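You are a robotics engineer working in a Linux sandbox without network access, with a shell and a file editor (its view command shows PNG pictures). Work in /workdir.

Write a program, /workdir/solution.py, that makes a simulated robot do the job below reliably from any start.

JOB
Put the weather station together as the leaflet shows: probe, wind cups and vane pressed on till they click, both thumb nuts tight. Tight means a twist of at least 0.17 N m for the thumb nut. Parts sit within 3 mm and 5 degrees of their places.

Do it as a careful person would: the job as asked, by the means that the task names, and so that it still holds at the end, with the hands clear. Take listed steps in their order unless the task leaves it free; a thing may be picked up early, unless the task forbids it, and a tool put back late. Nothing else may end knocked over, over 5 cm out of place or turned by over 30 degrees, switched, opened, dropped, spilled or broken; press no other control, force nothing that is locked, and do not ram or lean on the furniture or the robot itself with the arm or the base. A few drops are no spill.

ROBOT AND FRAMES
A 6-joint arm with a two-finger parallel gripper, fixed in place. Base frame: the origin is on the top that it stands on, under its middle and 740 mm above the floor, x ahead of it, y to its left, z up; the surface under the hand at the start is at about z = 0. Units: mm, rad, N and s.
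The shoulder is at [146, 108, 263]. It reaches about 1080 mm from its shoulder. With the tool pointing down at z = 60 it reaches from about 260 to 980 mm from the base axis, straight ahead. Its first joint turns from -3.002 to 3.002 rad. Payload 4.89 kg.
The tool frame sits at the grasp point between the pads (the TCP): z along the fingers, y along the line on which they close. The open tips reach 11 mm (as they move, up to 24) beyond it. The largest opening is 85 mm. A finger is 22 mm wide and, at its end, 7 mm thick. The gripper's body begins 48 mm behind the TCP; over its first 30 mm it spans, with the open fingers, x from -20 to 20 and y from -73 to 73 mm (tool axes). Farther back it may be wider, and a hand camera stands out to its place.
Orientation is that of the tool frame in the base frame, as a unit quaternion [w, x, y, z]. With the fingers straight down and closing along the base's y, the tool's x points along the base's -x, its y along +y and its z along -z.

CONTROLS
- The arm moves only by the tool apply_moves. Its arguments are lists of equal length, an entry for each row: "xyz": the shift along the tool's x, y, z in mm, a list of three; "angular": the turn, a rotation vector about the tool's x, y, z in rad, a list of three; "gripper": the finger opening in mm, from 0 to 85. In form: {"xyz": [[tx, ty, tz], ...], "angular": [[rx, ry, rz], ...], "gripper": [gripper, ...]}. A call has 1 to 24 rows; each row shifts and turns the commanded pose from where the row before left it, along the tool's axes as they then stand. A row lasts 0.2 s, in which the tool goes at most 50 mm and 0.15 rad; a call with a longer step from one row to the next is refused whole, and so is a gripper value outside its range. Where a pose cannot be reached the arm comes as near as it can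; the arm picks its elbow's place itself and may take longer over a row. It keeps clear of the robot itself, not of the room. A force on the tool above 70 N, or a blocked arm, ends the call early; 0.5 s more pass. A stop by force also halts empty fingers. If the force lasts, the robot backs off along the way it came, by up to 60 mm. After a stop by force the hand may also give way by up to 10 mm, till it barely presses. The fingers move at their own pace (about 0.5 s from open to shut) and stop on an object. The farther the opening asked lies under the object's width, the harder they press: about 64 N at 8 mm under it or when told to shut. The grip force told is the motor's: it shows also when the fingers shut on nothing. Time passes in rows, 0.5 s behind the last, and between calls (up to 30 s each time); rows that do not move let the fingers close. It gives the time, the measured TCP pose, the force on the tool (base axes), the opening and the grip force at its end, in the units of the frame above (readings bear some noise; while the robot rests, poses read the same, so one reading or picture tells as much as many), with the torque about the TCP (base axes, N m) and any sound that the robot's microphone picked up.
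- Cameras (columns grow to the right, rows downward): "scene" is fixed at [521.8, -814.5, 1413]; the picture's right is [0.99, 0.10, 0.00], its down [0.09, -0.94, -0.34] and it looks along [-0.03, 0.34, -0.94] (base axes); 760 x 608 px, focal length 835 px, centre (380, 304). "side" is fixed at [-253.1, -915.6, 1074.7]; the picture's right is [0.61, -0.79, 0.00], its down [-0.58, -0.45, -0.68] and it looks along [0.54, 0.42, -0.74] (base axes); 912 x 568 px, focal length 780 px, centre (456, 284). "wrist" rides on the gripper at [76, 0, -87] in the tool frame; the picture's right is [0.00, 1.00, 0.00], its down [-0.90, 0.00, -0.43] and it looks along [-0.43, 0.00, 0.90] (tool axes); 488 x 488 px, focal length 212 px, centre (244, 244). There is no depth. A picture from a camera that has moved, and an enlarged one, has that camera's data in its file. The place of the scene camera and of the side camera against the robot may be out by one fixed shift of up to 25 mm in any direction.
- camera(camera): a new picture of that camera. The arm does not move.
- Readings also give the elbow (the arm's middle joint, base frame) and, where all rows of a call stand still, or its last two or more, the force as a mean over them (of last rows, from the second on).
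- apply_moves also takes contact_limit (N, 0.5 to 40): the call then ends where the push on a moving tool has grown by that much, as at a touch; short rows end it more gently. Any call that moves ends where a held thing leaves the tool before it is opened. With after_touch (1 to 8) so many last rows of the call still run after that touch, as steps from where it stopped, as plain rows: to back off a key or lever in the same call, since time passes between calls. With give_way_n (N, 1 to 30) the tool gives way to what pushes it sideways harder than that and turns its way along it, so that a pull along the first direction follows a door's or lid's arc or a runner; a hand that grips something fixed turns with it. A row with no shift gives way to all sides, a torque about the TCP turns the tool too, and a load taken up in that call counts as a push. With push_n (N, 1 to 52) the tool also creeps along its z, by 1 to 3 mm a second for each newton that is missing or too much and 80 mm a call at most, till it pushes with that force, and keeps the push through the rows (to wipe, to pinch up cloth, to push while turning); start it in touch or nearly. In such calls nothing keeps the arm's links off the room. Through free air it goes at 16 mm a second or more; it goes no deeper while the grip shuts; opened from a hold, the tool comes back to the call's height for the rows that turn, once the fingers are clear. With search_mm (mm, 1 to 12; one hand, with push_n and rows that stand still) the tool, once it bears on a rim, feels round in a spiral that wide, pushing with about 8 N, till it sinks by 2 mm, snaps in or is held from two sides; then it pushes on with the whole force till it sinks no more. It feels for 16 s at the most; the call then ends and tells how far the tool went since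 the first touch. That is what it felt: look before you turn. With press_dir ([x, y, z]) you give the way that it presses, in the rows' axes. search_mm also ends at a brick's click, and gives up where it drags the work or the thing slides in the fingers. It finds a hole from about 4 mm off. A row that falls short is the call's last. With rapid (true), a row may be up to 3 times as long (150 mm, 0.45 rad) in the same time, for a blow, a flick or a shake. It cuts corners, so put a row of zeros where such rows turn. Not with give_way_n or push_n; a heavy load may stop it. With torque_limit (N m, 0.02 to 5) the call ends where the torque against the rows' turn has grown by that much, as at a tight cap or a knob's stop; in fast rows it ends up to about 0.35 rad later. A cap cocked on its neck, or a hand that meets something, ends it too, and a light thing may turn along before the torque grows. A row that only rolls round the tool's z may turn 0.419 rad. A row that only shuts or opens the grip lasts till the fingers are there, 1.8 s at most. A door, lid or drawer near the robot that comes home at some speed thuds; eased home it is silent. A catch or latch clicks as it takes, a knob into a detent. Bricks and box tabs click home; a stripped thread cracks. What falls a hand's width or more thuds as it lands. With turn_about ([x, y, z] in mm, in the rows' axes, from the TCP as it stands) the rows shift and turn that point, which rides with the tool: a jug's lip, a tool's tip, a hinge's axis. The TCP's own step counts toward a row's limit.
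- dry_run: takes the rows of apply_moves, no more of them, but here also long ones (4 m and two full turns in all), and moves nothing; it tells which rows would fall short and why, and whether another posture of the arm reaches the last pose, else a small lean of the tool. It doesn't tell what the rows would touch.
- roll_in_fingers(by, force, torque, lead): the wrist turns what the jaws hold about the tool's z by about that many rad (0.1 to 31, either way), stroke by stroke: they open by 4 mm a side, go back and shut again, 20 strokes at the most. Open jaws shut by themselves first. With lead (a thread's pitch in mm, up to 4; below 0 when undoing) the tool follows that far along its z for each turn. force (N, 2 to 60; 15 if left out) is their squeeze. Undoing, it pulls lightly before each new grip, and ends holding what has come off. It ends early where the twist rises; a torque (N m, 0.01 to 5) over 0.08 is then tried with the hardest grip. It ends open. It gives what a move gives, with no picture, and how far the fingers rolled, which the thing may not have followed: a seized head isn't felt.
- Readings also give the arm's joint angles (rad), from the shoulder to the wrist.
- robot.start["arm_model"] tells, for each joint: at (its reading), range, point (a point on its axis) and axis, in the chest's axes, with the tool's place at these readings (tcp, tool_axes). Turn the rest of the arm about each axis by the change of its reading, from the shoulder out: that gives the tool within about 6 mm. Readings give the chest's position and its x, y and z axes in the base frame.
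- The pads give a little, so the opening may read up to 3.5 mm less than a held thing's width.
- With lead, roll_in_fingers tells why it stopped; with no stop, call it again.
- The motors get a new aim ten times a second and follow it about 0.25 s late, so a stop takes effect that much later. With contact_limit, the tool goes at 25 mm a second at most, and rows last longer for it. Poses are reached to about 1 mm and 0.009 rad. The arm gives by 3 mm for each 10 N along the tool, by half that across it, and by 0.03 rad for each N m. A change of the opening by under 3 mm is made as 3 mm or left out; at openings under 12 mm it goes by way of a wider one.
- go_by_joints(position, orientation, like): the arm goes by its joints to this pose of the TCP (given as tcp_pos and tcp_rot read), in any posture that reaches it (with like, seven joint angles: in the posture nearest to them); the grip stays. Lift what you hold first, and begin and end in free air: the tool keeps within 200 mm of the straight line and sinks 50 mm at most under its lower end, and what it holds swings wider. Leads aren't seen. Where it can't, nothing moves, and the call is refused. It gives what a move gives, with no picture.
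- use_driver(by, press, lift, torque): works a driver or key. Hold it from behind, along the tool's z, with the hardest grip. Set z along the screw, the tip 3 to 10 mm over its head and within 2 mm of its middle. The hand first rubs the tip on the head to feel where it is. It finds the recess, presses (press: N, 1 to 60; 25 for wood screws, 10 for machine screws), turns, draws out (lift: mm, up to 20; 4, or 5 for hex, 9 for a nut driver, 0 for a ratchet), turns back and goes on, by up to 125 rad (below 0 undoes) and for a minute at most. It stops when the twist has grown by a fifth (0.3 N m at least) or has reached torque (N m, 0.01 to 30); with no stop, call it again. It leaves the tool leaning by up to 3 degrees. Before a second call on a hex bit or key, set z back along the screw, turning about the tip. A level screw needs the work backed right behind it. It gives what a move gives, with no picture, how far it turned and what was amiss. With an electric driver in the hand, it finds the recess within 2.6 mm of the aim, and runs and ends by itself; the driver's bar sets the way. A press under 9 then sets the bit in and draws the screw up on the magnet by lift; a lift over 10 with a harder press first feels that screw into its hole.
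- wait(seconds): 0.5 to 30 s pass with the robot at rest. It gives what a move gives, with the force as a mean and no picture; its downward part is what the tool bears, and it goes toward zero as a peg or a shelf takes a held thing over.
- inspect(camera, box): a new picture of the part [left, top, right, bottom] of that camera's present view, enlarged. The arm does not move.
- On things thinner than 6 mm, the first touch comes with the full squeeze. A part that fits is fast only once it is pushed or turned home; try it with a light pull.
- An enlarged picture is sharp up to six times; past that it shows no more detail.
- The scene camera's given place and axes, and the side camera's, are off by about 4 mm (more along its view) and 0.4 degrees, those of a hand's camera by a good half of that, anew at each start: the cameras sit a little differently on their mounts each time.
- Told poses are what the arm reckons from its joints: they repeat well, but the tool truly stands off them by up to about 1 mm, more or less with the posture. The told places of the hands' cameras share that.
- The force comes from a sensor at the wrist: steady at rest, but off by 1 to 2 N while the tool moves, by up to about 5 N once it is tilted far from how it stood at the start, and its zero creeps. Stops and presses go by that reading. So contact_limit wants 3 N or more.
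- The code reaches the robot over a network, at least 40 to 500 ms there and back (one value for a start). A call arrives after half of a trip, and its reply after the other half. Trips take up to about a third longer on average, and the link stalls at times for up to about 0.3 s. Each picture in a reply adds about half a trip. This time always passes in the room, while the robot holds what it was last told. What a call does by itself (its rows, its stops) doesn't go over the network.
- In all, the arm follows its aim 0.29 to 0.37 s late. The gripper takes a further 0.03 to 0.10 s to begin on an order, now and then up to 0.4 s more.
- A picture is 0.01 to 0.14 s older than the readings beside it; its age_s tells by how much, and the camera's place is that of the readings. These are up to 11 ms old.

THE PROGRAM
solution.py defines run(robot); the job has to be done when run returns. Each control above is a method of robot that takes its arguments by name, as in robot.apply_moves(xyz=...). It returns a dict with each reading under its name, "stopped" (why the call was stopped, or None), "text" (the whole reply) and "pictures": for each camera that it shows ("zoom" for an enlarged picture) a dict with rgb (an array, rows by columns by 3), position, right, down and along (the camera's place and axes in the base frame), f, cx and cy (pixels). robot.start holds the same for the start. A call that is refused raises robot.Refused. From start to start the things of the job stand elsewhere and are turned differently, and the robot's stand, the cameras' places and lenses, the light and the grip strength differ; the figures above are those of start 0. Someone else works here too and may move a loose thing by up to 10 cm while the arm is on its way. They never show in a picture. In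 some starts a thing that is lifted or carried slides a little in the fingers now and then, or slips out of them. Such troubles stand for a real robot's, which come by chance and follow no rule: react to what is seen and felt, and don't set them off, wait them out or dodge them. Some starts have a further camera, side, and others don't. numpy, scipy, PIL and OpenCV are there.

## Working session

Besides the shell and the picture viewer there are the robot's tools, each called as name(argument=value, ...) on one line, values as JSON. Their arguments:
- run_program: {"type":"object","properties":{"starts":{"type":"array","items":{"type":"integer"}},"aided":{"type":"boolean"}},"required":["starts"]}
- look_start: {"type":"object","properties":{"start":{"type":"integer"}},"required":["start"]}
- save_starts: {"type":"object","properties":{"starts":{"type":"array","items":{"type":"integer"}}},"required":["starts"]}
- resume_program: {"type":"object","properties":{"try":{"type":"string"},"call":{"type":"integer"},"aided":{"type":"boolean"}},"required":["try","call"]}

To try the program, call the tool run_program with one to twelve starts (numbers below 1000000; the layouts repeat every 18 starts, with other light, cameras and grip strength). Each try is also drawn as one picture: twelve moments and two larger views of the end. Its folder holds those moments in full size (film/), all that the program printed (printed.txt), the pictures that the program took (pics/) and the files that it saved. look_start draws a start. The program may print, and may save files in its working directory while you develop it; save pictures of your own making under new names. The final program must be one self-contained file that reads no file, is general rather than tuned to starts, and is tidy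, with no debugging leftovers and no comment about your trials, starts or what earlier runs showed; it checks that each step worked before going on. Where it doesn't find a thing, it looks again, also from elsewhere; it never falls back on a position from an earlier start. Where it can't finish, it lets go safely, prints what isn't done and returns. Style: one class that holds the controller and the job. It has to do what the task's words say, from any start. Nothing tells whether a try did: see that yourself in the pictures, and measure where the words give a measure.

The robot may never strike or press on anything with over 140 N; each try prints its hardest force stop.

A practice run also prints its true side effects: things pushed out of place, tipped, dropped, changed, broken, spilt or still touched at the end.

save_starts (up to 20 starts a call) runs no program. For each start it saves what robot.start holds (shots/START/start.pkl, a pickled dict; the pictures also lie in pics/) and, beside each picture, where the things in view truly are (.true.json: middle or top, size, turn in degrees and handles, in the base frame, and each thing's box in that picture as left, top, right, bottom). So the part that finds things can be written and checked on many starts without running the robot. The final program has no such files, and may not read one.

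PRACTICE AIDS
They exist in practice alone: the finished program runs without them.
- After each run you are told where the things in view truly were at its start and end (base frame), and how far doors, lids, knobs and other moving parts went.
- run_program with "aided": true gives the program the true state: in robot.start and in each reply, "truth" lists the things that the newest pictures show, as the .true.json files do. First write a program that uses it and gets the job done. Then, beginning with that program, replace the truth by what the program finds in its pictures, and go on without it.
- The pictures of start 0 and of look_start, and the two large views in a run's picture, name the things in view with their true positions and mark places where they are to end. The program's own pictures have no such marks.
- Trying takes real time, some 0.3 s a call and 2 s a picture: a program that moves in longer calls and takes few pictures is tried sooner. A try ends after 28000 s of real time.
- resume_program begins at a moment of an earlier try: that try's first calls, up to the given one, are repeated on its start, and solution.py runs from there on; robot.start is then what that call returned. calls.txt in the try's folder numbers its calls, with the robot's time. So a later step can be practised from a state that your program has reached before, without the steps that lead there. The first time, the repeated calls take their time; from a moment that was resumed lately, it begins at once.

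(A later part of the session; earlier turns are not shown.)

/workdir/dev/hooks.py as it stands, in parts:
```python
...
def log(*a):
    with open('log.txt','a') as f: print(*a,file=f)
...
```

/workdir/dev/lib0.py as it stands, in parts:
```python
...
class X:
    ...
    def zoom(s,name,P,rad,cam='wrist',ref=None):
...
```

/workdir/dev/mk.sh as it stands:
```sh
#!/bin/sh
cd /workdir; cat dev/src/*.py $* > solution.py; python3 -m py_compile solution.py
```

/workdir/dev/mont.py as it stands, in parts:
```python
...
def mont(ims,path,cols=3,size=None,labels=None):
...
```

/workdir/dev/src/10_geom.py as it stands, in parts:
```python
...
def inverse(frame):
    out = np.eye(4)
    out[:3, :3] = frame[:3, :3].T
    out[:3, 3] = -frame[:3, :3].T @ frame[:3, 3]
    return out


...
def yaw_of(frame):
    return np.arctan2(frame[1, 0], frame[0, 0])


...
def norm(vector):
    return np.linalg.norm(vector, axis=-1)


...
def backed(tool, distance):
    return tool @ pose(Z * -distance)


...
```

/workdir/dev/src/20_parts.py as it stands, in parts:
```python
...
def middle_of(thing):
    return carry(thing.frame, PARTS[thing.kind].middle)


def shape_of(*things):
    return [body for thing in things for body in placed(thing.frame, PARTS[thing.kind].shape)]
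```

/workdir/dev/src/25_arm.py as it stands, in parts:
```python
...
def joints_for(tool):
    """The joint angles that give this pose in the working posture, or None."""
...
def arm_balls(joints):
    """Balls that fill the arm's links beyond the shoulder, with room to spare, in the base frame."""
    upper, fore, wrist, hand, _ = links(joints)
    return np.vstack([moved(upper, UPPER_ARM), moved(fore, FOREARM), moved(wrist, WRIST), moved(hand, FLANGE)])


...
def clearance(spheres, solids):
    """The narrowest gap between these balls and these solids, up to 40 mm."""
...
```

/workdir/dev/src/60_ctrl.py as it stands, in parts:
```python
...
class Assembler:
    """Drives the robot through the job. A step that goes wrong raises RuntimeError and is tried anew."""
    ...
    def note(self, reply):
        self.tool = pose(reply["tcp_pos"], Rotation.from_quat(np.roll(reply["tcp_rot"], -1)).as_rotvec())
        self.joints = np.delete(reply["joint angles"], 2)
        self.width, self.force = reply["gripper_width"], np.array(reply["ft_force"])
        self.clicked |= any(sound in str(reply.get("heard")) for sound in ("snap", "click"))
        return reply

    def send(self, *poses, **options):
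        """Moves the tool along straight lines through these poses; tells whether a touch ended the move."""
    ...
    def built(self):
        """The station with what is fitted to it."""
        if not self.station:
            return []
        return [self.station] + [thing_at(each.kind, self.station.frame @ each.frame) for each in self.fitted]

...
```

```bash
cd /workdir; for s in 55 56 57 62; do echo == $s; grep real runs/021_start$s/log.txt | tr '\n' ' '; echo; done; cut -c1-220 runs/021_start55/log.txt | grep -v "^  fit\|^>find\|^STATE\|real" | head -120
```

```text
== 55
  real 57   real 192   real 63   real 65   real 69   real 59   real 61   real 56   real 60   real 193   real 116 
== 56
  real 59   real 147   real 55   real 44 
== 57
  real 54   real 68   real 49   real 55   real 47   real 54   real 46   real 63   real 53 
== 62
  real 59   real 74   real 51   real 49   real 56   real 59   real 51   real 46   real 44   real 141 
>prepare #0
>survey #1
  station [ 5.187e+02 -2.315e+02  4.000e-01] 175.0 [('funnel', [362.0, -93.0], 0.82), ('nut', [549.0, -51.0], 0.79), ('lid', [956.0, 21.0], 0.79), ('holder', [750.0, -137.0], 0.78), ('nut', [616.0, 51.0], 0.75), ('vane',
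>fit  probe #20
  at [ 696. -182.    8.] r 662.0
>pick probe  #23
  width 14.8 lean 48.0
>set_on probe  #34
  #41 t92.8 apply_moves {'contact_limit': 7} z[540.7, -228.6, 98.0] F[-0.1, 0.0, 0.8] T[0.0, 0.19, 0.01] w14.4 stop=stopped in row 1: TOUCH {}
  #53 t108.9 apply_moves {'contact_limit': 7} z[540.7, -228.7, 96.4] F[0.9, -0.8, -2.5] T[0.12, 0.11, -0.09] w14.4 stop=stopped in row 1: TOUCH {}
>press  #53
>check_part #62
  misfit [0.43  5.12  0.049] clicked False
>press_home probe #64
  #70 t134.1 apply_moves {'contact_limit': 4} z[519.4, -232.1, 131.4] F[0.4, -0.7, 0.7] T[0.08, 0.06, -0.01] w0.0 stop=stopped in row 1: TOUCH {}
>press  #70
  #76 t142.1 apply_moves {} z[520.3, -233.1, 127.1] F[-0.6, 0.6, 19.9] T[0.04, 0.18, 0.0] w0.0 stop=None {'heard': 'snap'}
>check_part #78
  misfit [1.276 5.076 0.077] clicked True
>press_home probe #80
  #88 t158.4 apply_moves {'contact_limit': 4} z[518.5, -232.9, 127.1] F[0.2, 0.0, 1.4] T[-0.02, 0.08, 0.0] w0.0 stop=stopped in row 1: TOUCH {}
>press  #88
>check_part #90
  misfit [0.865 3.756 0.049] clicked True
>press_home probe #92
  #100 t174.8 apply_moves {'contact_limit': 4} z[519.7, -231.3, 127.1] F[0.5, 0.3, 1.4] T[-0.06, 0.1, 0.0] w0.0 stop=stopped in row 1: TOUCH {}
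>press  #100
>check_part #102
  misfit [0.742 2.578 0.044] clicked True
>press_home probe #104
  #109 t187.1 apply_moves {'contact_limit': 4} z[519.3, -232.2, 127.2] F[0.0, -0.3, 1.6] T[0.05, 0.07, -0.01] w0.0 stop=stopped in row 1: TOUCH {}
>press  #109
>check_part #111
  misfit [0.644 1.826 0.042] clicked True
>press_home probe #113
  #121 t203.4 apply_moves {'contact_limit': 4} z[519.4, -231.8, 127.2] F[0.6, 0.2, 1.3] T[-0.01, 0.13, 0.0] w0.0 stop=stopped in row 1: TOUCH {}
>press  #121
>check_part #123
  misfit [0.71  1.61  0.032] clicked True
>press_home probe #125
  #128 t213.1 apply_moves {'contact_limit': 4} z[519.5, -231.6, 126.8] F[0.7, 0.3, 1.8] T[-0.08, 0.12, -0.01] w0.0 stop=stopped in row 1: TOUCH {}
>press  #128
>check_part #130
  misfit [0.696 1.294 0.029] clicked True
>fit  louver plate 1 #132
  at [717.  29.   8.] r 657.0
>pick plate  #136
  width 53.8 lean 0.0
>set_on louver plate 1  #149
  #161 t270.1 apply_moves {'contact_limit': 7} z[518.9, -233.3, 79.2] F[0.2, 0.5, 0.8] T[-0.05, 0.06, 0.0] w53.8 stop=stopped in row 2: TOUCH {}
>check_part #163
  misfit [0.619 0.177 0.008] clicked False
>fit  louver plate 2 #165
  at [ 792. -263.    8.] r 778.0
>pick plate  #169
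  width 53.8 lean 0.0
>set_on louver plate 2  #184
  #195 t327.0 apply_moves {'contact_limit': 7} z[519.3, -232.0, 93.8] F[0.8, 0.1, 0.8] T[0.0, 0.14, -0.01] w53.8 stop=stopped in row 2: TOUCH {}
>check_part #197
  misfit [0.771 0.2   0.008] clicked False
>fit  louver plate 3 #199
  at [851. -11.   8.] r 791.0
>pick plate  #203
  width 53.8 lean 1.0
>set_on louver plate 3  #218
  #229 t387.4 apply_moves {'contact_limit': 7} z[518.1, -233.2, 110.7] F[0.3, 0.1, 0.6] T[-0.01, 0.06, -0.01] w53.8 stop=stopped in row 2: TOUCH {}
>check_part #231
  misfit [0.51  0.121 0.006] clicked False
>fit  solar lid #233
  at [955.  17.   9.] r 895.0
>pick lid  #237
  width 53.8 lean 0.0
>set_on solar lid  #248
  #255 t433.6 apply_moves {'contact_limit': 7} z[518.0, -232.3, 125.5] F[-0.1, -0.1, 1.2] T[0.0, -0.01, 0.0] w53.8 stop=stopped in row 1: TOUCH {}
>check_part #257
  misfit [0.55  0.043 0.004] clicked False
>fit  thumb nut 1 #259
  at [549. -52.   7.] r 492.0
>pick nut  #263
  width 24.6 lean 0.0
>set_on thumb nut 1  #278
  #289 t487.8 apply_moves {'contact_limit': 7} z[521.3, -199.7, 153.6] F[0.3, -0.3, 0.9] T[0.02, 0.0, -0.02] w24.2 stop=stopped in row 1: TOUCH {}
>check_part #291
  misfit [ 0.381 -1.666  0.04 ] clicked False
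>fit  thumb nut 2 #293
  at [618.  48.   8.] r 560.0
>pick nut  #297
  width 24.6 lean 0.0
>set_on thumb nut 2  #307
  #318 t534.4 apply_moves {'contact_limit': 7} z[515.8, -264.2, 153.8] F[0.1, 0.0, 0.4] T[-0.01, 0.03, -0.01] w24.6 stop=stopped in row 1: TOUCH {}
>check_part #320
  misfit [ 0.742 -0.842  0.052] clicked False
>fit  rain funnel #322
  at [363. -96.  31.] r 317.0
>pick funnel  #326
  width 59.3 lean 0.0
>set_on rain funnel  #341
  #352 t585.2 apply_moves {'contact_limit': 7} z[433.1, -223.8, 115.8] F[0.1, 0.1, 0.9] T[-0.03, 0.01, 0.0] w59.3 stop=stopped in row 1: TOUCH {}
>check_part #354
  misfit [ 0.286 -0.494  0.003] clicked False
>fit  wind cups #356
  at [368.   8.  26.] r 308.0
>pick wheel  #360
  width 21.8 lean 0.0
>set_on wind cups  #371
  #382 t633.3 apply_moves {'contact_limit': 7} z[628.7, -242.6, 149.4] F[0.3, -0.6, 1.3] T[0.08, 0.02, -0.01] w21.8 stop=stopped in row 1: TOUCH {}
>press  #382
>check_part #391
  misfit [0.328 0.943 0.009] clicked False
>press_home wind cups #393
  #402 t661.9 apply_moves {'contact_limit': 4} z[628.6, -241.7, 170.0] F[0.0, -0.1, 0.6] T[-0.01, 0.03, 0.0] w0.0 stop=stopped in row 1: TOUCH {}
>press  #402
  #410 t672.7 apply_moves {} z[628.1, -242.2, 168.9] F[-5.7, 4.9, 35.2] T[0.14, 0.22, -0.02] w0.0 stop=None {'heard': 'snap'}
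>check_part #412
  misfit [ 0.454 -0.296  0.008] clicked True
>fit  wind vane #414
  at [ 185. -305.   15.] r 330.0
>pick vane  #418
  width 21.8 lean 54.0
>set_on wind vane  #431
```

```bash
cd /workdir; grep -n "" runs/021_start56/log.txt | sed -n '/fit  louver plate 3/,$p' | cut -c1-200 | head -42; echo ======; sed -n '/fit  wind cups/,$p' runs/021_start57/log.txt | cut -c1-170 | head -75
```

```text
85:>fit  louver plate 3 #171
86:>find plate #171
87:  fit31 measure 0.93 [ 1.16 -0.35  0.06] [ 0.001  0.001 -0.04 ] 
88:  at [ 234. -117.    8.] r 210.0
89:>pick plate  #175
90:  fit32 measure 0.00 [ 0.07  0.12 -0.  ] [ 0. -0.  0.] 
91:!pick RuntimeError('the plate is no longer where it was')
92:>recover louver plate 3 #179
93:  fit33 measure 0.66 [0.21 0.14 0.05] [ 0.002 -0.001  0.   ] 
94:>find plate #184
95:  fit34 measure 0.95 [-0.25  0.33  0.04] [ 0.     0.001 -0.019] 
96:  at [ 263. -178.    8.] r 270.0
97:>pick plate  #188
98:  fit35 measure 1.00 [-0.18  0.39 -0.11] [ 0.002 -0.002 -0.001] 
99:!pick RuntimeError('the fingers met something on their way to the plate')
100:>recover louver plate 3 #194
101:  fit36 measure 0.72 [-0.76  0.28 -0.2 ] [0.004 0.011 0.002] 
102:>find plate #199
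103:  fit37 measure 0.94 [-1.1   0.01  0.09] [ 0.001  0.002 -0.02 ] 
104:  at [ 263. -177.    8.] r 270.0
105:>pick plate  #203
106:  fit38 measure 0.99 [-0.7   0.38  0.03] [ 0.001 -0.001  0.   ] 
107:!pick RuntimeError('the fingers met something on their way to the plate')
108:>recover louver plate 3 #209
109:  fit39 measure 0.74 [ 0.23  0.1  -0.08] [ 0.004 -0.    -0.002] 
110:>find plate #214
111:  fit40 measure 0.91 [-1.03  0.16  0.09] [ 0.001  0.001 -0.02 ] 
112:  at [ 263. -177.    8.] r 269.0
113:>pick plate  #218
114:  fit41 measure 1.00 [-0.54  0.12  0.04] [ 0.001 -0.001  0.   ] 
115:!pick RuntimeError('the fingers met something on their way to the plate')
116:>recover louver plate 3 #224
117:  fit42 measure 0.71 [-0.04 -0.09 -0.8 ] [ 0.002 -0.003 -0.001] 
118:>find plate #229
119:  fit43 measure 0.90 [-1.27  0.36  0.13] [-0.     0.002  0.032] 
120:  at [ 263. -177.    7.] r 269.0
121:>pick plate  #233
122:  fit44 measure 0.98 [-0.54 -0.33  0.2 ] [-0.002  0.002 -0.   ] 
123:!pick RuntimeError('the fingers met something on their way to the plate')
124:>recover louver plate 3 #239
125:  fit45 measure 0.74 [ 0.06 -0.22 -0.16] [0.001 0.001 0.003] 
126:>find plate #244
======
>fit  wind cups #272
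>find wheel #272
  fit58 measure 0.85 [-0.76  1.54  0.01] [ 0.002 -0.003 -0.001] 
  at [834. 391.  25.] r 867.0
>pick wheel  #276
  fit59 measure 0.84 [-0.43 -0.49  0.17] [-0.002 -0.001  0.002] 
  fit60 measure_held 0.78 [ 0.21 -0.51 -0.48] [0.012 0.    0.004] 
  width 22.0 lean 6.0
>set_on wind cups  #289
  fit61 measure 0.18 [-0.01  0.9   0.  ] [-0.     0.     0.001] 
!set_on RuntimeError('the station is no longer where it was')
>recover wind cups #292
  fit62 measure 0.52 [ 1.18 -1.13  0.45] [ 0.001 -0.02   0.008] 
>put_down wind cups #295
  #297 t453.9 apply_moves {'contact_limit': 4} z[596.6, 27.1, 53.1] F[0.5, 0.7, -0.6] T[-0.09, 0.04, 0.0] w22.0 stop=stopped in row 1: TOUCH {}
>find wheel #299
  fit63 measure 0.84 [-0.99  0.    0.08] [-0.002 -0.002 -0.   ] 
  at [596.  27.  25.] r 537.0
>pick wheel  #303
  fit64 measure 0.85 [-0.46 -0.48  0.13] [-0.002 -0.003  0.001] 
  fit65 measure_held 0.81 [ 0.23  0.   -0.34] [ 0.006 -0.001  0.002] 
  width 22.0 lean 11.0
>set_on wind cups  #318
  fit66 measure 0.55 [ 0.12 -1.22  0.01] [-0.001  0.    -0.001] 
  fit67 measure_held 0.83 [ 0.45 -0.27 -0.05] [ 0.003 -0.004  0.   ] 
  #329 t497.8 apply_moves {'contact_limit': 7} z[387.6, 163.5, 148.4] F[-0.3, 0.4, -0.3] T[-0.15, 0.12, 0.0] w22.0 stop=stopped in row 1: TOUCH {}
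  fit68 measure 0.46 [-0.55 -0.67  0.01] [-0.001  0.    -0.005] 
  fit69 measure_held 0.80 [-0.1  -0.   -0.19] [-0.001  0.007  0.001] 
  #341 t512.0 apply_moves {'contact_limit': 7} z[386.9, 163.2, 148.7] F[0.7, 0.8, -0.4] T[-0.06, 0.2, -0.01] w22.0 stop=stopped in row 1: TOUCH {}
  fit70 measure_held 0.79 [-0.28  0.04  0.1 ] [-0.002  0.005 -0.002] 
  #349 t521.5 apply_moves {'contact_limit': 7} z[387.6, 163.4, 148.4] F[-0.5, 0.6, 0.4] T[-0.02, 0.1, 0.01] w22.0 stop=stopped in row 1: TOUCH {}
  fit71 measure_held 0.82 [ 0.12  0.01 -0.16] [0.001 0.006 0.004] 
  #359 t533.2 apply_moves {'contact_limit': 7} z[386.5, 162.7, 148.6] F[1.4, 0.9, -1.0] T[-0.06, 0.13, -0.03] w22.0 stop=stopped in row 1: TOUCH {}
  fit72 measure_held 0.84 [-0.32 -0.04 -0.2 ] [-0.001  0.009 -0.004] 
  #364 t539.3 apply_moves {'contact_limit': 7} z[386.7, 163.3, 148.6] F[0.5, 0.0, -0.6] T[0.0, 0.14, -0.01] w22.0 stop=stopped in row 1: TOUCH {}
  fit73 measure_held 0.86 [0.3  0.06 0.29] [0.002 0.005 0.004] 
  #374 t551.4 apply_moves {'contact_limit': 7} z[387.0, 162.4, 148.6] F[0.8, 1.4, -1.0] T[-0.14, 0.13, 0.0] w22.0 stop=stopped in row 1: TOUCH {}
!set_on RuntimeError('the wind cups does not go on')
>recover wind cups #375
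  fit74 measure 0.55 [ 0.94  1.54 -0.24] [ 0.003  0.005 -0.004] 
>put_down wind cups #378
  #380 t566.0 apply_moves {'contact_limit': 4} z[596.7, 26.7, 52.5] F[0.8, 0.2, -1.4] T[-0.03, 0.11, -0.02] w22.0 stop=stopped in row 1: TOUCH {}
>find wheel #382
  fit75 measure 0.82 [-0.36 -0.22  0.02] [-0.002 -0.003 -0.009] 
  at [596.  26.  25.] r 537.0
>pick wheel  #386
  fit76 measure 0.84 [-0.02 -0.4   0.19] [-0.002 -0.001  0.001] 
  fit77 measure_held 0.81 [-0.36 -0.37 -0.69] [ 0.005 -0.002  0.002] 
  width 22.0 lean 12.0
>set_on wind cups  #396
  fit78 measure 0.65 [ 0.09 -1.93  0.05] [-0.004  0.008  0.001] 
  fit79 measure_held 0.76 [ 0.3   0.13 -0.1 ] [-0.    -0.001 -0.002] 
  #404 t600.9 apply_moves {'contact_limit': 7} z[388.6, 163.6, 149.1] F[0.9, 0.6, -0.2] T[-0.06, 0.2, -0.02] w22.0 stop=stopped in row 1: TOUCH {}
>press  #404
>check_part #411
  fit80 measure 0.80 [-0.24  0.35 -0.48] [ 0.009 -0.002 -0.   ] 
  misfit [0.548 2.785 0.004] clicked False
>press_home wind cups #413
  #422 t623.2 apply_moves {'contact_limit': 4} z[385.3, 163.0, 170.5] F[0.5, 0.1, -0.8] T[-0.01, 0.02, 0.0] w0.0 stop=stopped in row 1: TOUCH {}
>press  #422
  #427 t628.9 apply_moves {} z[385.5, 163.2, 169.3] F[-5.1, 3.0, 24.4] T[0.01, 0.2, 0.0] w0.0 stop=None {'heard': 'snap'}
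>check_part #429
  fit81 measure 0.81 [-0.16 -0.16 -1.08] [-0.001 -0.001  0.   ] 
  misfit [0.408 1.701 0.003] clicked True
>press_home wind cups #431
  #439 t642.5 apply_moves {'contact_limit': 4} z[384.9, 162.4, 169.3] F[0.7, -0.1, -0.9] T[0.02, 0.09, -0.01] w0.0 stop=stopped in row 1: TOUCH {}
>press  #439
>check_part #441
  fit82 measure 0.81 [ 0.    0.09 -0.1 ] [ 0.002  0.    -0.   ] 
  misfit [0.534 1.601 0.005] clicked True
>press_home wind cups #443
  #446 t650.6 apply_moves {'contact_limit': 4} z[384.9, 162.7, 169.4] F[0.7, 0.2, 0.0] T[-0.03, 0.07, 0.01] w0.0 stop=stopped in row 1: TOUCH {}
>press  #446
>check_part #448
  fit83 measure 0.84 [ 0.   -0.14  0.17] [-0.001  0.     0.   ] 
```

```bash
cd /workdir; sed -n '/fit  wind vane/,$p' runs/021_start62/log.txt | cut -c1-190 | head -90
```

```text
>fit  wind vane #329
>find vane #329
  fit63 measure 0.64 [-0.06  0.15  0.02] [ 0.012  0.01  -0.008] 
  at [813. 484.  14.] r 895.0
>pick vane  #333
  fit64 measure 0.75 [1.1  0.74 0.1 ] [ 0.003 -0.01   0.005] 
  fit65 measure_held 0.40 [ 0.5  -0.23 -0.27] [ 0.004 -0.025  0.014] 
!pick RuntimeError('the vane does not sit in the fingers as it should')
>recover wind vane #348
  fit66 measure 0.55 [0.55 0.63 0.14] [-0.001  0.001  0.002] 
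>put_down wind vane #351
  #353 t527.9 apply_moves {'contact_limit': 4} z[621.7, 430.6, 31.5] F[-0.4, 1.5, 0.1] T[-0.13, -0.14, -0.12] w21.9 stop=stopped in row 1: TOUCH {}
>find vane #355
  fit67 measure 0.75 [ 0.24 -1.53  0.02] [ 0.013  0.004 -0.01 ] 
  at [647. 442.  14.] r 734.0
>pick vane  #359
  fit68 measure 0.77 [0.49 0.2  0.06] [-0.021 -0.019  0.004] 
  #363 t549.2 apply_moves {} z[604.4, 426.6, 48.9] F[-0.7, 0.9, -0.2] T[-0.12, -0.12, -0.11] w39.6 stop=stopped in row 1: the arm was blocked {'the forearm leant on something, up to 17 N': '
!pick RuntimeError('stopped in row 1: the arm was blocked; the commanded pose is now the measured one')
>recover wind vane #363
  fit69 measure 0.79 [ 0.97  0.7  -0.04] [ 0.002  0.012 -0.   ] 
>find vane #368
  fit70 measure 0.73 [ 0.35 -1.09 -0.01] [ 0.022  0.006 -0.007] 
  at [647. 442.  14.] r 734.0
>pick vane  #372
  fit71 measure 0.88 [0.23 0.14 0.05] [-0.028 -0.017  0.001] 
  fit72 measure_held 0.43 [ 0.77 -0.1  -0.02] [ 0.001 -0.019  0.005] 
  width 21.9 lean 45.0
>set_on wind vane  #383
  fit73 measure 0.47 [-0.63 -2.66  0.  ] [-0.     0.002 -0.   ] 
  fit74 measure_held 0.69 [-0.81  0.67  0.04] [-0.002  0.023 -0.007] 
  #391 t599.4 apply_moves {'contact_limit': 7} z[670.3, 271.0, 147.6] F[-2.6, 2.7, -0.2] T[-0.1, -0.05, -0.16] w21.9 stop=stopped in row 1: TOUCH {'stops so far': 1}
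  fit75 measure 0.39 [-0.2  -0.15  0.  ] [ 0.    -0.     0.003] 
!set_on RuntimeError('the station is no longer where it was')
>recover wind vane #394
  fit76 measure 0.59 [ 0.09  1.9  -0.29] [-0.001  0.004  0.001] 
>put_down wind vane #397
  #399 t615.3 apply_moves {'contact_limit': 4} z[658.6, 415.7, 33.4] F[-0.7, -2.0, -1.1] T[0.26, -0.05, -0.15] w21.9 stop=stopped in row 1: TOUCH {'stops so far': 1}
>find vane #401
  fit77 measure 0.80 [ 0.92  1.48 -0.01] [-0.014  0.038 -0.014] 
  at [646. 439.  14.] r 732.0
>pick vane  #405
  fit78 measure 0.90 [ 0.83 -0.4  -0.02] [ 0.025 -0.041 -0.005] 
  fit79 measure_held 0.85 [-0.37 -0.01  0.06] [-0.002 -0.005  0.008] 
  width 21.9 lean 54.0
>set_on wind vane  #416
  fit80 measure 0.37 [-0.26 -1.53  0.03] [ 0.001 -0.004  0.008] 
!set_on RuntimeError('the station is no longer where it was')
>recover wind vane #419
  fit81 measure 0.64 [ 0.95 -0.12 -0.37] [ 0.004  0.005 -0.002] 
>put_down wind vane #422
  #424 t661.4 apply_moves {'contact_limit': 4} z[666.8, 422.2, 28.9] F[0.2, -1.9, 0.3] T[0.13, -0.07, -0.19] w21.9 stop=stopped in row 1: TOUCH {'stops so far': 1}
>find vane #426
  fit82 measure 0.85 [ 0.56 -0.57  0.1 ] [-0.01   0.021  0.015] 
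  at [645. 442.  14.] r 733.0
>pick vane  #430
  fit83 measure 0.91 [ 0.54 -0.44  0.  ] [ 0.018 -0.023 -0.003] 
  fit84 measure_held 0.80 [-0.01 -0.33  0.48] [ 0.005 -0.002 -0.002] 
  width 21.9 lean 54.0
>set_on wind vane  #441
  fit85 measure 0.43 [-0.58 -2.73  0.07] [ 0.007 -0.005 -0.003] 
  fit86 measure_held 0.83 [0.23 0.11 0.71] [-0.001 -0.001  0.004] 
  #453 t706.1 apply_moves {'contact_limit': 7} z[681.1, 275.5, 157.0] F[0.1, 2.5, -0.7] T[-0.26, 0.01, -0.16] w21.9 stop=stopped in row 1: TOUCH {'stops so far': 1}
  fit87 measure 0.60 [-0.14 -0.11  0.06] [ 0.005 -0.003  0.003] 
  fit88 measure_held 0.86 [-0.44  0.21 -0.06] [ 0.003  0.018 -0.007] 
  #460 t714.8 apply_moves {'contact_limit': 7} z[679.1, 276.0, 149.5] F[-1.7, 3.8, 0.3] T[-0.08, 0.08, -0.1] w21.9 stop=stopped in row 1: TOUCH {'stops so far': 1}
  fit89 measure_held 0.82 [-0.11 -0.42  0.38] [-0.003  0.028  0.001] 
  #467 t722.4 apply_moves {'contact_limit': 7} z[680.6, 276.0, 157.6] F[-0.5, 2.2, 0.8] T[-0.16, 0.01, -0.09] w21.9 stop=stopped in row 1: TOUCH {'stops so far': 1}
  fit90 measure_held 0.76 [ 0.07 -0.04 -0.29] [0.002 0.01  0.007] 
  #477 t733.3 apply_moves {'contact_limit': 7} z[679.2, 276.1, 149.3] F[-0.8, 3.8, -0.1] T[-0.15, 0.07, -0.13] w21.9 stop=stopped in row 1: TOUCH {'stops so far': 1}
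  fit91 measure_held 0.81 [-0.24 -0.08  0.39] [0.001 0.049 0.011] 
  #487 t744.3 apply_moves {'contact_limit': 7} z[678.8, 276.9, 156.9] F[-0.6, 2.0, -0.4] T[-0.22, -0.07, -0.1] w21.9 stop=stopped in row 1: TOUCH {'stops so far': 1}
  fit92 measure_held 0.90 [0.09 0.26 0.21] [ 0.003  0.005 -0.006] 
  #493 t751.0 apply_moves {'contact_limit': 7} z[679.9, 275.5, 155.1] F[-0.2, 2.6, 0.0] T[-0.23, 0.0, -0.17] w21.9 stop=stopped in row 1: TOUCH {'stops so far': 1}
!set_on RuntimeError('the wind vane does not go on')
>recover wind vane #494
  fit93 measure 0.64 [0.49 2.55 0.33] [-0.009  0.003 -0.001] 
>put_down wind vane #497
  #499 t764.1 apply_moves {'contact_limit': 4} z[666.2, 423.2, 28.5] F[-0.6, -1.7, 0.8] T[0.21, -0.16, -0.24] w21.9 stop=stopped in row 1: TOUCH {'stops so far': 1}
>find vane #501
  fit94 measure 0.68 [-0.42 -1.11  0.03] [-0.005 -0.01  -0.014] 
  at [646. 442.  12.] r 734.0
>pick vane  #505
  fit95 measure 0.63 [-0.87  0.38  0.08] [ 0.007  0.025 -0.002] 
  fit96 measure_held 0.86 [ 1.29 -0.23 -0.78] [-0.006 -0.007 -0.001] 
  width 21.9 lean 54.0
>set_on wind vane  #518
  fit97 measure 0.42 [-0.14 -2.96  0.07] [ 0.006 -0.003 -0.001] 
  fit98 measure_held 0.83 [-0.21  0.12  0.61] [-0.004  0.002 -0.001] 
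  #530 t809.5 apply_moves {'contact_limit': 7} z[681.5, 274.8, 151.8] F[-2.3, 4.2, -1.6] T[-0.15, 0.03, -0.09] w21.9 stop=stopped in row 1: TOUCH {'stops so far': 1}
```

```bash
cd /workdir; cat > dev/fm.py <<'EOF'
import sys,glob,cv2; sys.path.insert(0,'/workdir/dev'); from mont import mont
ims=[]
for spec in sys.argv[3:]:
    run,st,ks=spec.split(':'); d=glob.glob(f'/workdir/runs/{int(run):03d}_start{st}')[0]
    ims+=[cv2.imread(f'{d}/fit{int(k):03d}.jpg') for k in ks.split(',')]
mont([i[...,::-1] for i in ims if i is not None],'/workdir/dev/view/a.png',int(sys.argv[1]),int(sys.argv[2]))
EOF
grep calibrate runs/021_*/log.txt | cut -c1-200; python3 dev/fm.py 4 480 21:57:61,62,66,78 21:62:73,76,80,85,65,72,86,94
```

```text
runs/021_start55/log.txt:  fit5 calibrate 0.78 [0.02 0.39 0.32] [ 0.001 -0.     0.002] [-1.000e-03  4.410e-01 -2.099e+00 -3.000e-03  2.000e-03 -0.000e+00]
runs/021_start56/log.txt:  fit5 calibrate 0.77 [-2.42 -1.16 -1.77] [ 0.002 -0.004 -0.001] [ 2.478e+00  7.750e-01  3.063e+00 -1.000e-03 -2.000e-03  1.000e-03]
runs/021_start57/log.txt:  fit5 calibrate 0.71 [-2.42 -0.    1.11] [ 0.003  0.002 -0.012] [ 1.337e+00 -1.031e+00 -3.480e+00 -3.000e-03 -1.100e-02  9.000e-03]
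runs/021_start62/log.txt:  fit5 calibrate 0.78 [ 2.55 -1.51  1.96] [ 0.003 -0.001  0.003] [-3.280e-01  2.597e+00 -1.343e+00 -3.000e-03  0.000e+00 -2.000e-03]
```

View /workdir/dev/view/a.png

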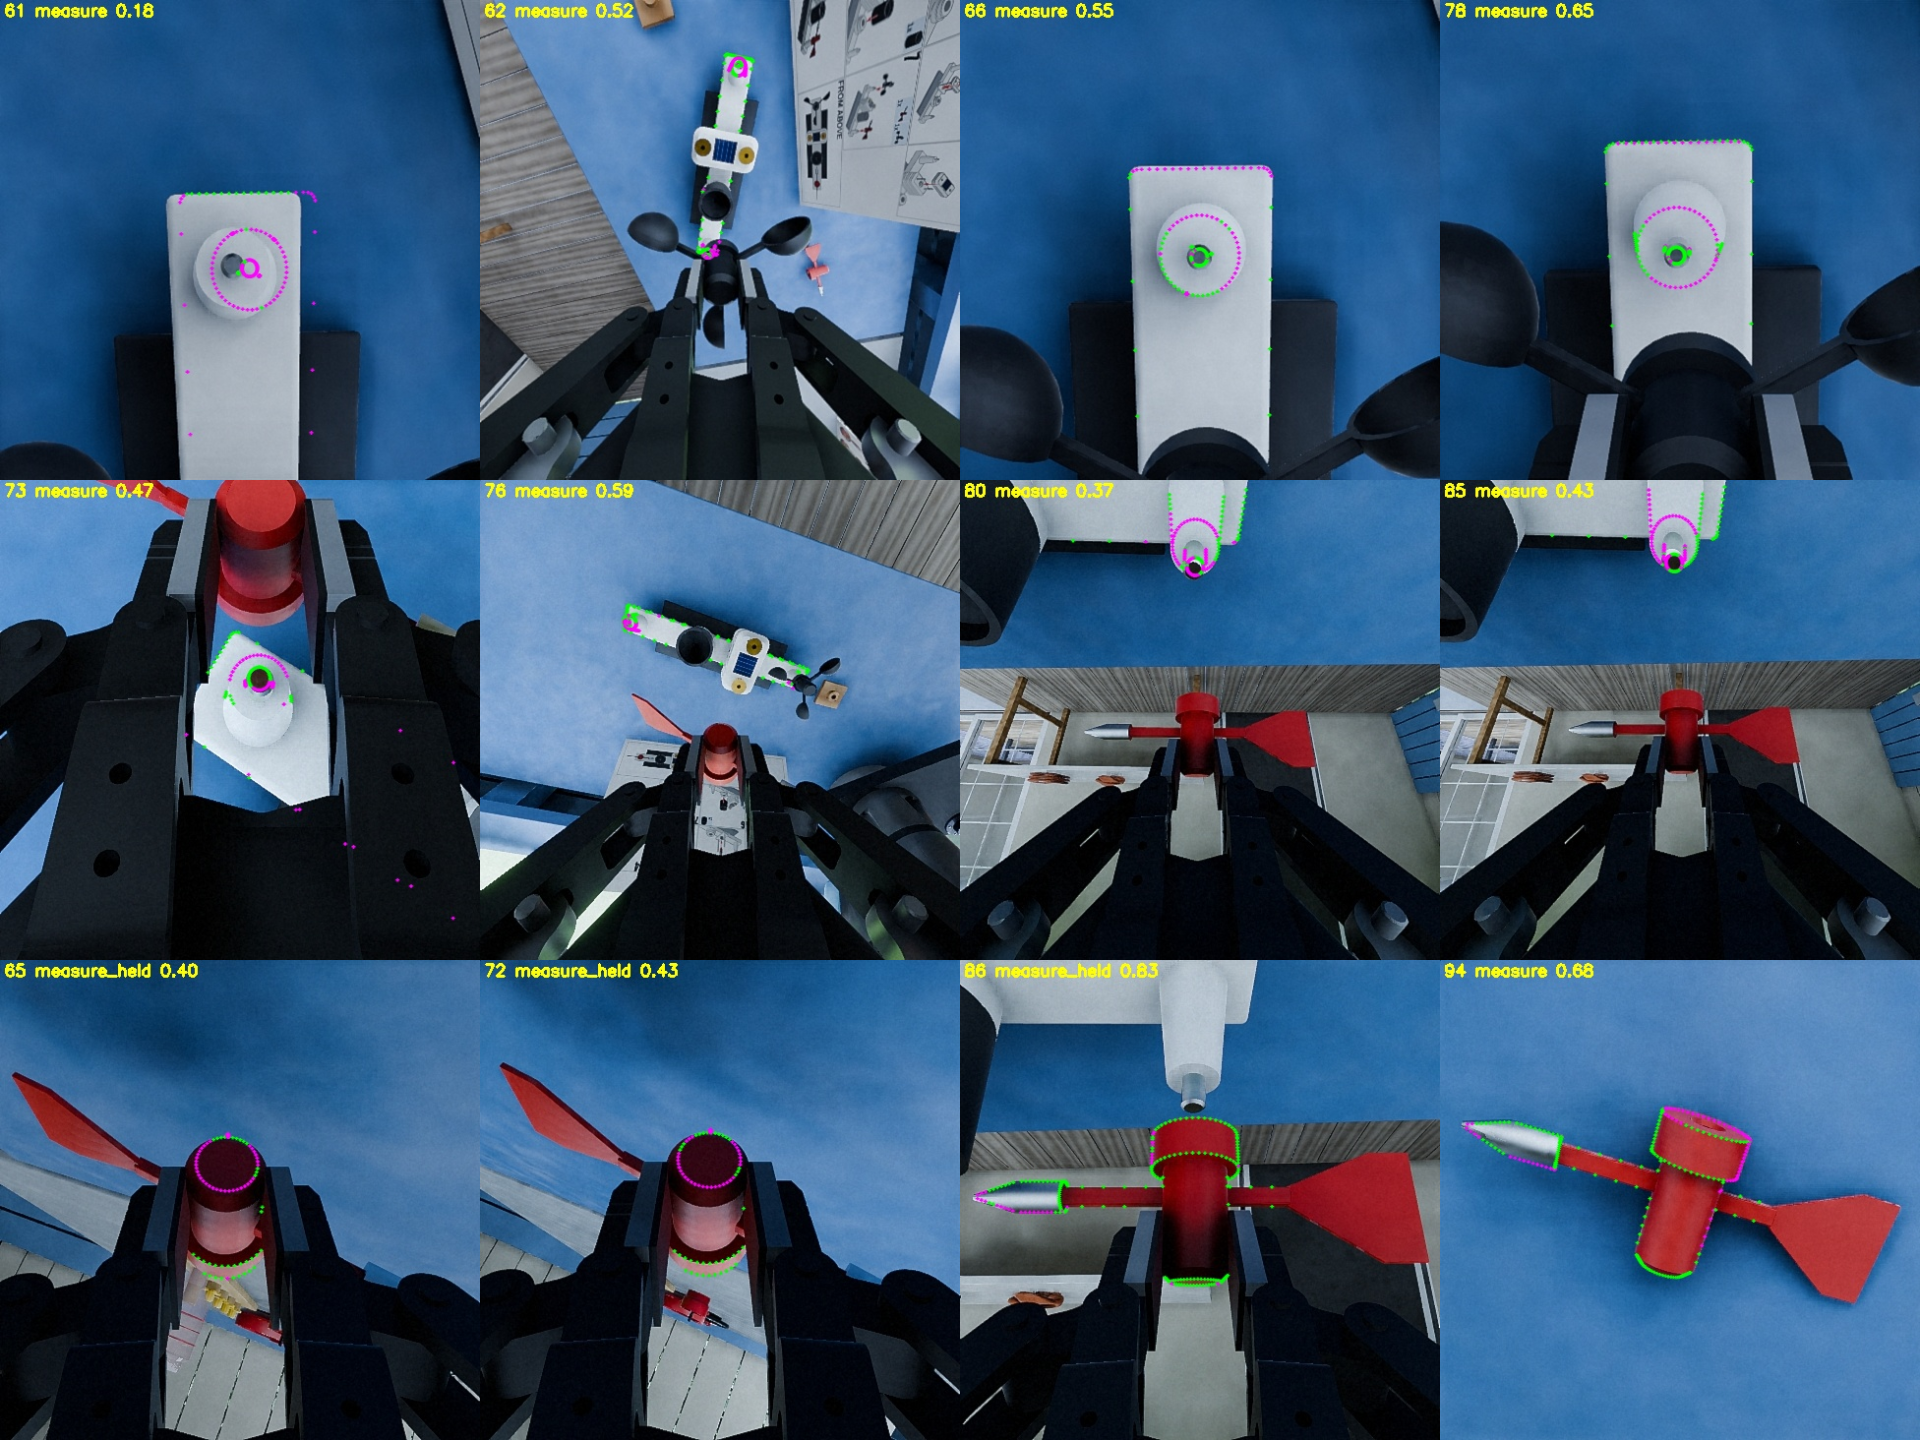

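```bash
cd /workdir; grep -h "leant" runs/021_start62/log.txt | cut -c1-600; ls runs/021_start56 | grep -v fit; sed -n 188,196p runs/021_start56/calls.txt; python3 - <<'EOF'
exec(open('/workdir/dev/load.py').read())
import json
fs=sorted(glob.glob('runs/021_start56/pics/*.json'))
print(len(fs)); 
for f in fs[-4:]: print(f,open(f).read()[:600])
EOF
```

```text
  #363 t549.2 apply_moves {} z[604.4, 426.6, 48.9] F[-0.7, 0.9, -0.2] T[-0.12, -0.12, -0.11] w39.6 stop=stopped in row 1: the arm was blocked {'the forearm leant on something, up to 17 N': '', 'stops so far': 1}
calls.txt
film
film.png
log.txt
pics
printed.txt
solution.py
state_s0.pkl
state_s1.pkl
state_s2.pkl
state_s3.pkl
188 301.0 s inspect
189 303.0 s apply_moves
190 308.4 s apply_moves
191 308.4 s inspect
192 309.5 s apply_moves
193 310.5 s apply_moves
194 311.4 s apply_moves
195 312.9 s apply_moves
196 314.7 s apply_moves
86
runs/021_start56/pics/380_wrist.json {"position": [602.0, 173.1, 460.9], "right": [1.0, -0.0069, -0.0005], "down": [-0.006, -0.9029, 0.4298], "along": [-0.0034, -0.4298, -0.903], "f": 211.6, "cx": 244.0, "cy": 244.0, "age_s": 0.085}
runs/021_start56/pics/383_wrist.json {"position": [313.2, -185.3, 264.7], "right": [0.9831, 0.0184, -0.182], "down": [0.0682, -0.9601, 0.2713], "along": [-0.1697, -0.2792, -0.9451], "f": 211.6, "cx": 244.0, "cy": 244.0, "age_s": 0.089}
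runs/021_start56/pics/384_zoom.json {"position": [313.2, -185.3, 264.7], "right": [0.9831, 0.0185, -0.182], "down": [0.0683, -0.9601, 0.2713], "along": [-0.1697, -0.2792, -0.9451], "f": 1043.3, "cx": 251.4, "cy": 611.2, "age_s": 0.101}
runs/021_start56/pics/388_zoom.json {"position": [332.8, -118.7, 145.9], "right": [0.649, -0.7608, -0.0045], "down": [-0.6485, -0.5562, 0.5196], "along": [-0.3979, -0.3343, -0.8544], "f": 794.5, "cx": 255.3, "cy": 266.5, "age_s": 0.086}
```

View /workdir/runs/021_start56/film.png

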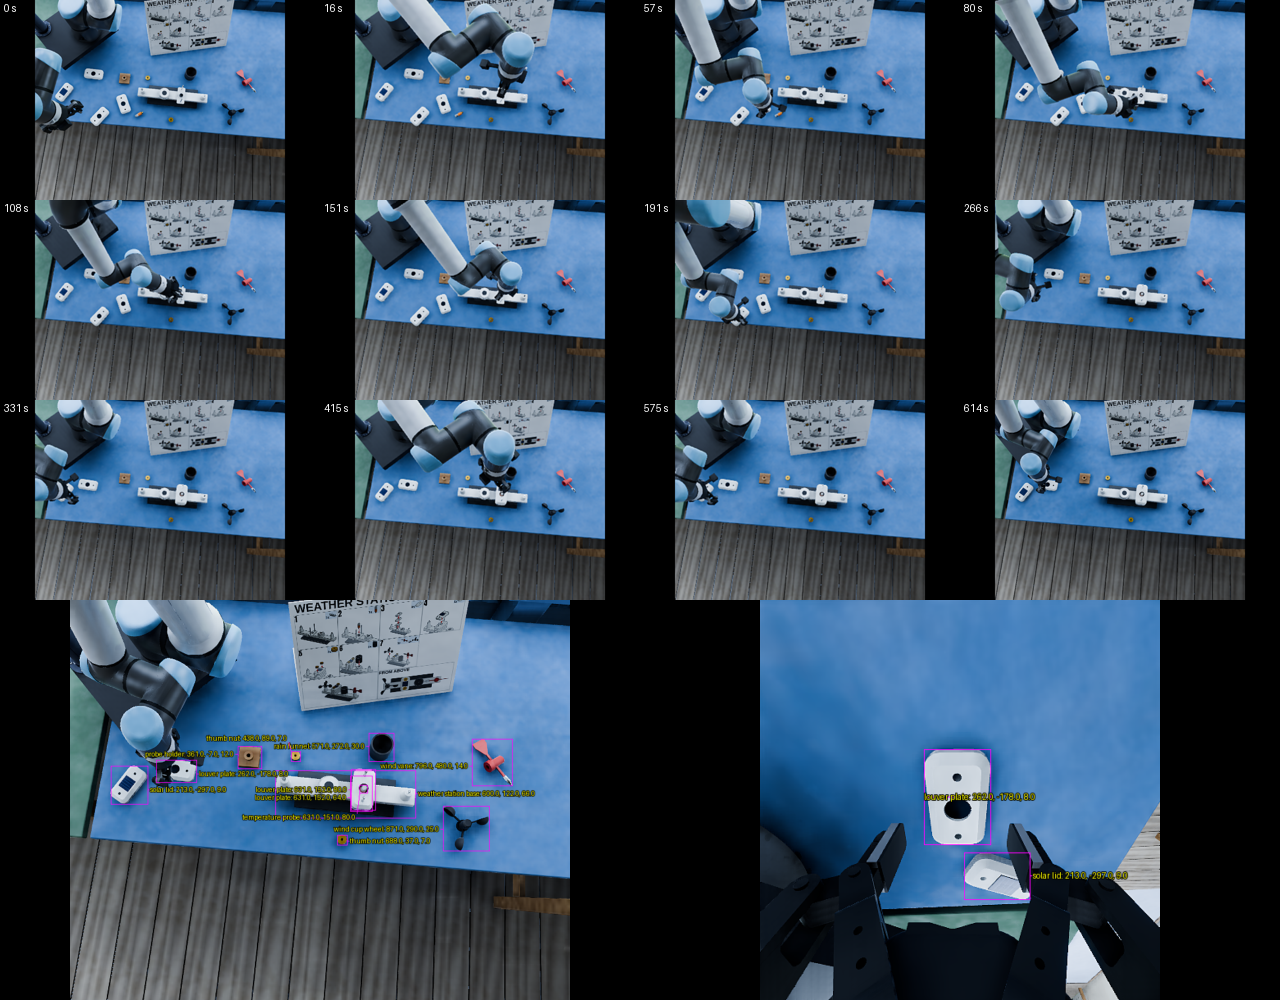

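View /workdir/runs/021_start62/film.png

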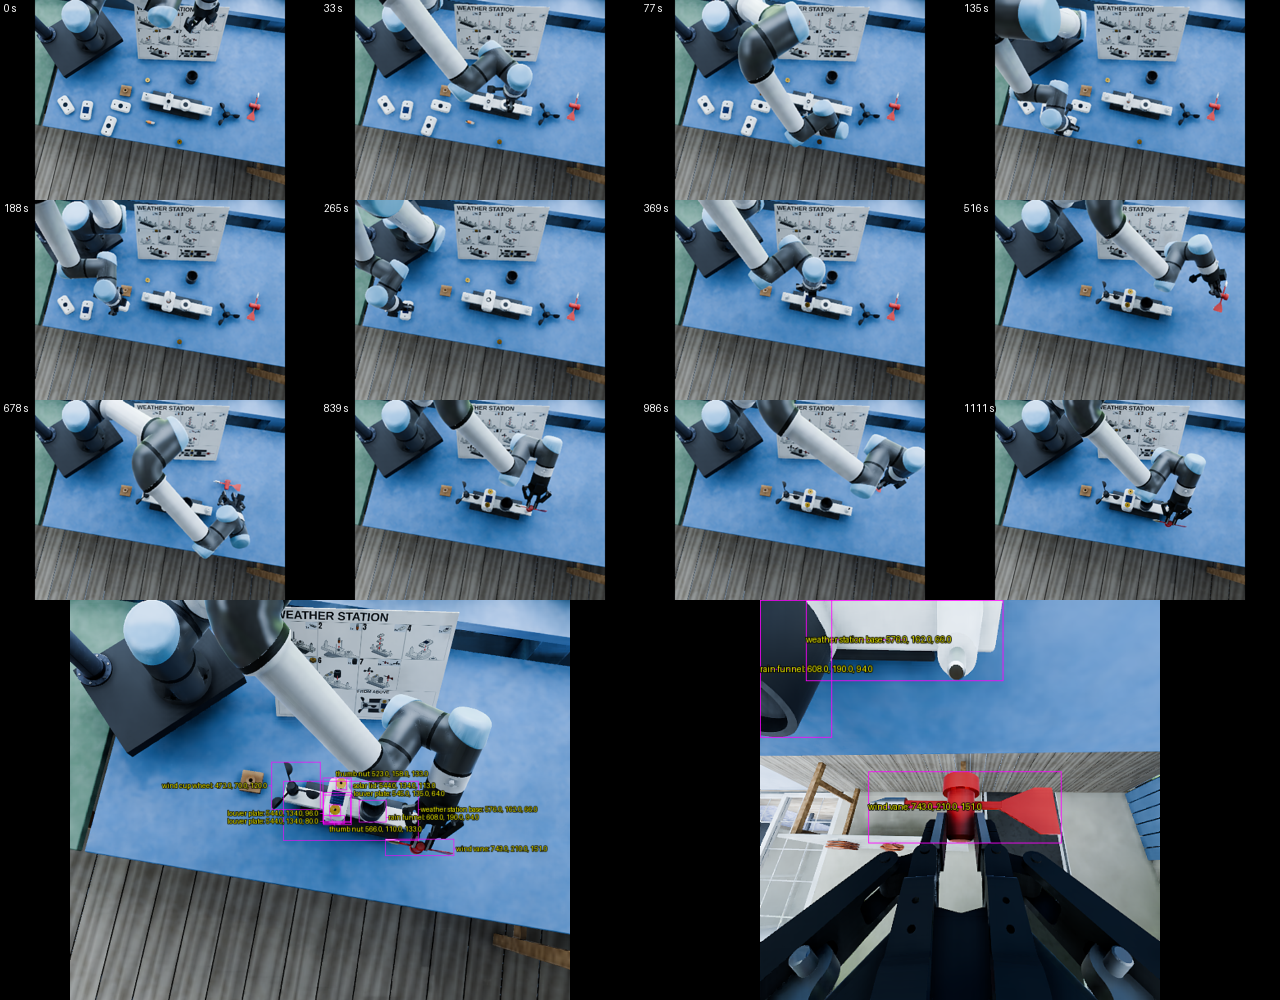

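```bash
cd /workdir; cat > dev/e7.py <<'EOF'


def run(robot):
    A=Assembler.__new__(Assembler); A.robot=robot; A.clicked=False; A.opening=72
    A.note(robot.wait(seconds=.5)); log(A.joints, A.tool.round(2))
    r=robot.dry_run(xyz=[[0,0,15]]*3,angular=[[0,0,0]]*3,gripper=[72]*3); log(r['text'])
    A.send(backed(A.tool,-23)); log(A.joints,A.tool[:3,3],joints_for(A.tool).round(3))
    r=A.note(robot.apply_moves(xyz=[[0,0,18]],angular=[[0,0,0]],gripper=[72],contact_limit=6)); log(r['text'])
    r=A.note(robot.apply_moves(xyz=[[0,0,0]],angular=[[0,0,0]],gripper=[72])); log(r['text'])
EOF
dev/mk.sh dev/hooks.py dev/e7.py
python3 - <<'EOF'
exec(open('/workdir/dev/load.py').read())
S=pickle.load(open('runs/021_start62/state_s9.pkl','rb')); A=Assembler.__new__(Assembler); vars(A).update(S)
for f in sorted(glob.glob('runs/021_start62/pics/*zoom.json')):
    d=json.load(open(f)); told=np.eye(4); told[:3,:3]=np.array([d['right'],d['down'],d['along']]).T; told[:3,3]=d['position']
    tool=told@inverse(A.mount)
    if norm(tool[:2,3]-(600,425))<40 and tool[2,3]<90:
        for dd in (0,-15,-23,-45):
            j=joints_for(backed(tool,dd)); B=arm_balls(j)
            print(f[-14:],dd,backed(tool,dd)[:3,3].round(),j.round(2),{t.kind:round(clearance(B,shape_of(t)),1) for t in A.built()+[A.leaflet] if clearance(B,shape_of(t))<40}, 'low',(B[:,2]-B[:,3]).min().round())
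print(A.leaflet.frame[:3,3],np.degrees(yaw_of(A.leaflet.frame)),middle_of(A.leaflet))
EOF
```

```text
/405_zoom.json 0 [591. 422.  63.] [ 0.54  0.85  1.99  3.6   1.76 -0.33] {'leaflet': np.float64(9.6)} low 111.0
/405_zoom.json -15 [601. 425.  53.] [ 0.54  0.89  1.95  3.6   1.76 -0.33] {'lid': np.float64(35.8), 'nut': np.float64(33.2), 'leaflet': np.float64(10.1)} low 100.0
/405_zoom.json -23 [606. 426.  47.] [ 0.53  0.91  1.93  3.6   1.76 -0.33] {'station': np.float64(39.8), 'plate': np.float64(39.7), 'lid': np.float64(31.0), 'nut': np.float64(29.3), 'leaflet': np.float64(10.4)} low 94.0
/405_zoom.json -45 [621. 430.  31.] [ 0.53  0.95  1.88  3.59  1.75 -0.34] {'station': np.float64(30.8), 'plate': np.float64(25.8), 'lid': np.float64(19.1), 'nut': np.float64(21.7), 'leaflet': np.float64(11.1)} low 78.0
/419_zoom.json 0 [591. 421.  64.] [ 0.54  0.86  1.99  3.61  1.75 -0.33] {'leaflet': np.float64(10.9)} low 110.0
/419_zoom.json -15 [602. 424.  53.] [ 0.53  0.89  1.96  3.61  1.75 -0.33] {'lid': np.float64(33.9), 'nut': np.float64(31.6), 'leaflet': np.float64(11.3)} low 99.0
/419_zoom.json -23 [607. 426.  48.] [ 0.53  0.91  1.94  3.61  1.75 -0.33] {'station': np.float64(38.1), 'plate': np.float64(37.9), 'lid': np.float64(29.1), 'nut': np.float64(27.6), 'leaflet': np.float64(11.6)} low 93.0
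/419_zoom.json -45 [622. 430.  32.] [ 0.52  0.95  1.88  3.6   1.74 -0.34] {'station': np.float64(29.0), 'plate': np.float64(24.0), 'lid': np.float64(17.3), 'nut': np.float64(19.9), 'leaflet': np.float64(12.3)} low 78.0
/427_zoom.json 0 [590. 423.  66.] [ 0.55  0.85  1.98  3.6   1.78 -0.35] {'leaflet': np.float64(6.9)} low 112.0
/427_zoom.json -15 [601. 425.  55.] [ 0.54  0.89  1.95  3.6   1.78 -0.36] {'lid': np.float64(39.1), 'nut': np.float64(36.3), 'leaflet': np.float64(7.6)} low 101.0
/427_zoom.json -23 [606. 427.  49.] [ 0.54  0.9   1.93  3.6   1.78 -0.36] {'lid': np.float64(34.4), 'nut': np.float64(32.4), 'leaflet': np.float64(7.9)} low 95.0
/427_zoom.json -45 [621. 431.  34.] [ 0.53  0.95  1.88  3.59  1.77 -0.37] {'station': np.float64(33.9), 'plate': np.float64(28.9), 'lid': np.float64(22.3), 'nut': np.float64(24.7), 'leaflet': np.float64(8.9)} low 79.0
[288.09342329 379.72135481   2.57077553] 52.6382480697589 [289.53975459 379.01959362 134.39782933]
```

resume_program(try="021_start56", call=191)

```text
start 56: the program ran to its end; ended at 312 s after 5 calls; force stops 0; side effects: none; picture: runs/022_start56/film.png
truly, at the start (base frame, mm): weather station base middle [600.0, 122.0, 66.0], turned -136.0 degrees; louver plate middle [233.0, -118.0, 8.0], turned -47.0 degrees; louver plate middle [465.0, -98.0, 8.0], turned -110.0 degrees; louver plate middle [436.0, -232.0, 8.0], turned 8.0 degrees; solar lid middle [213.0, -297.0, 9.0], turned 15.0 degrees; rain funnel middle [571.0, 272.0, 30.0], turned -2.0 degrees; temperature probe middle [560.0, -70.0, 8.0], turned -99.0 degrees; thumb nut middle [438.0, 89.0, 7.0], turned -120.0 degrees; thumb nut middle [688.0, 37.0, 7.0], turned 0.0 degrees; wind cup wheel middle [871.0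, 290.0, 25.0], turned -53.0 degrees; wind vane middle [796.0, 480.0, 14.0], turned 171.0 degrees; probe holder middle [361.0, -7.0, 12.0], turned 45.0 degrees
truly, at the end (base frame, mm): weather station base middle [600.0, 122.0, 66.0], turned -136.0 degrees; louver plate middle [262.0, -178.0, 8.0], turned -49.0 degrees; louver plate middle [631.0, 152.0, 80.0], turned -136.0 degrees; louver plate middle [631.0, 152.0, 64.0], turned 44.0 degrees; solar lid middle [213.0, -297.0, 9.0], turned 15.0 degrees; rain funnel middle [571.0, 272.0, 30.0], turned -2.0 degrees; temperature probe middle [631.0, 151.0, 80.0], turned -136.0 degrees; thumb nut middle [438.0, 89.0, 7.0], turned -120.0 degrees; thumb nut middle [688.0, 37.0, 7.0], turned 0.0 degrees; wind cup wheel middle [871.0, 290.0, 25.0], turned -53.0 degrees; wind vane middle [796.0, 480.0, 14.0], turned 171.0 degrees; probe holder middle [361.0, -7.0, 12.0], turned 45.0 degrees
```

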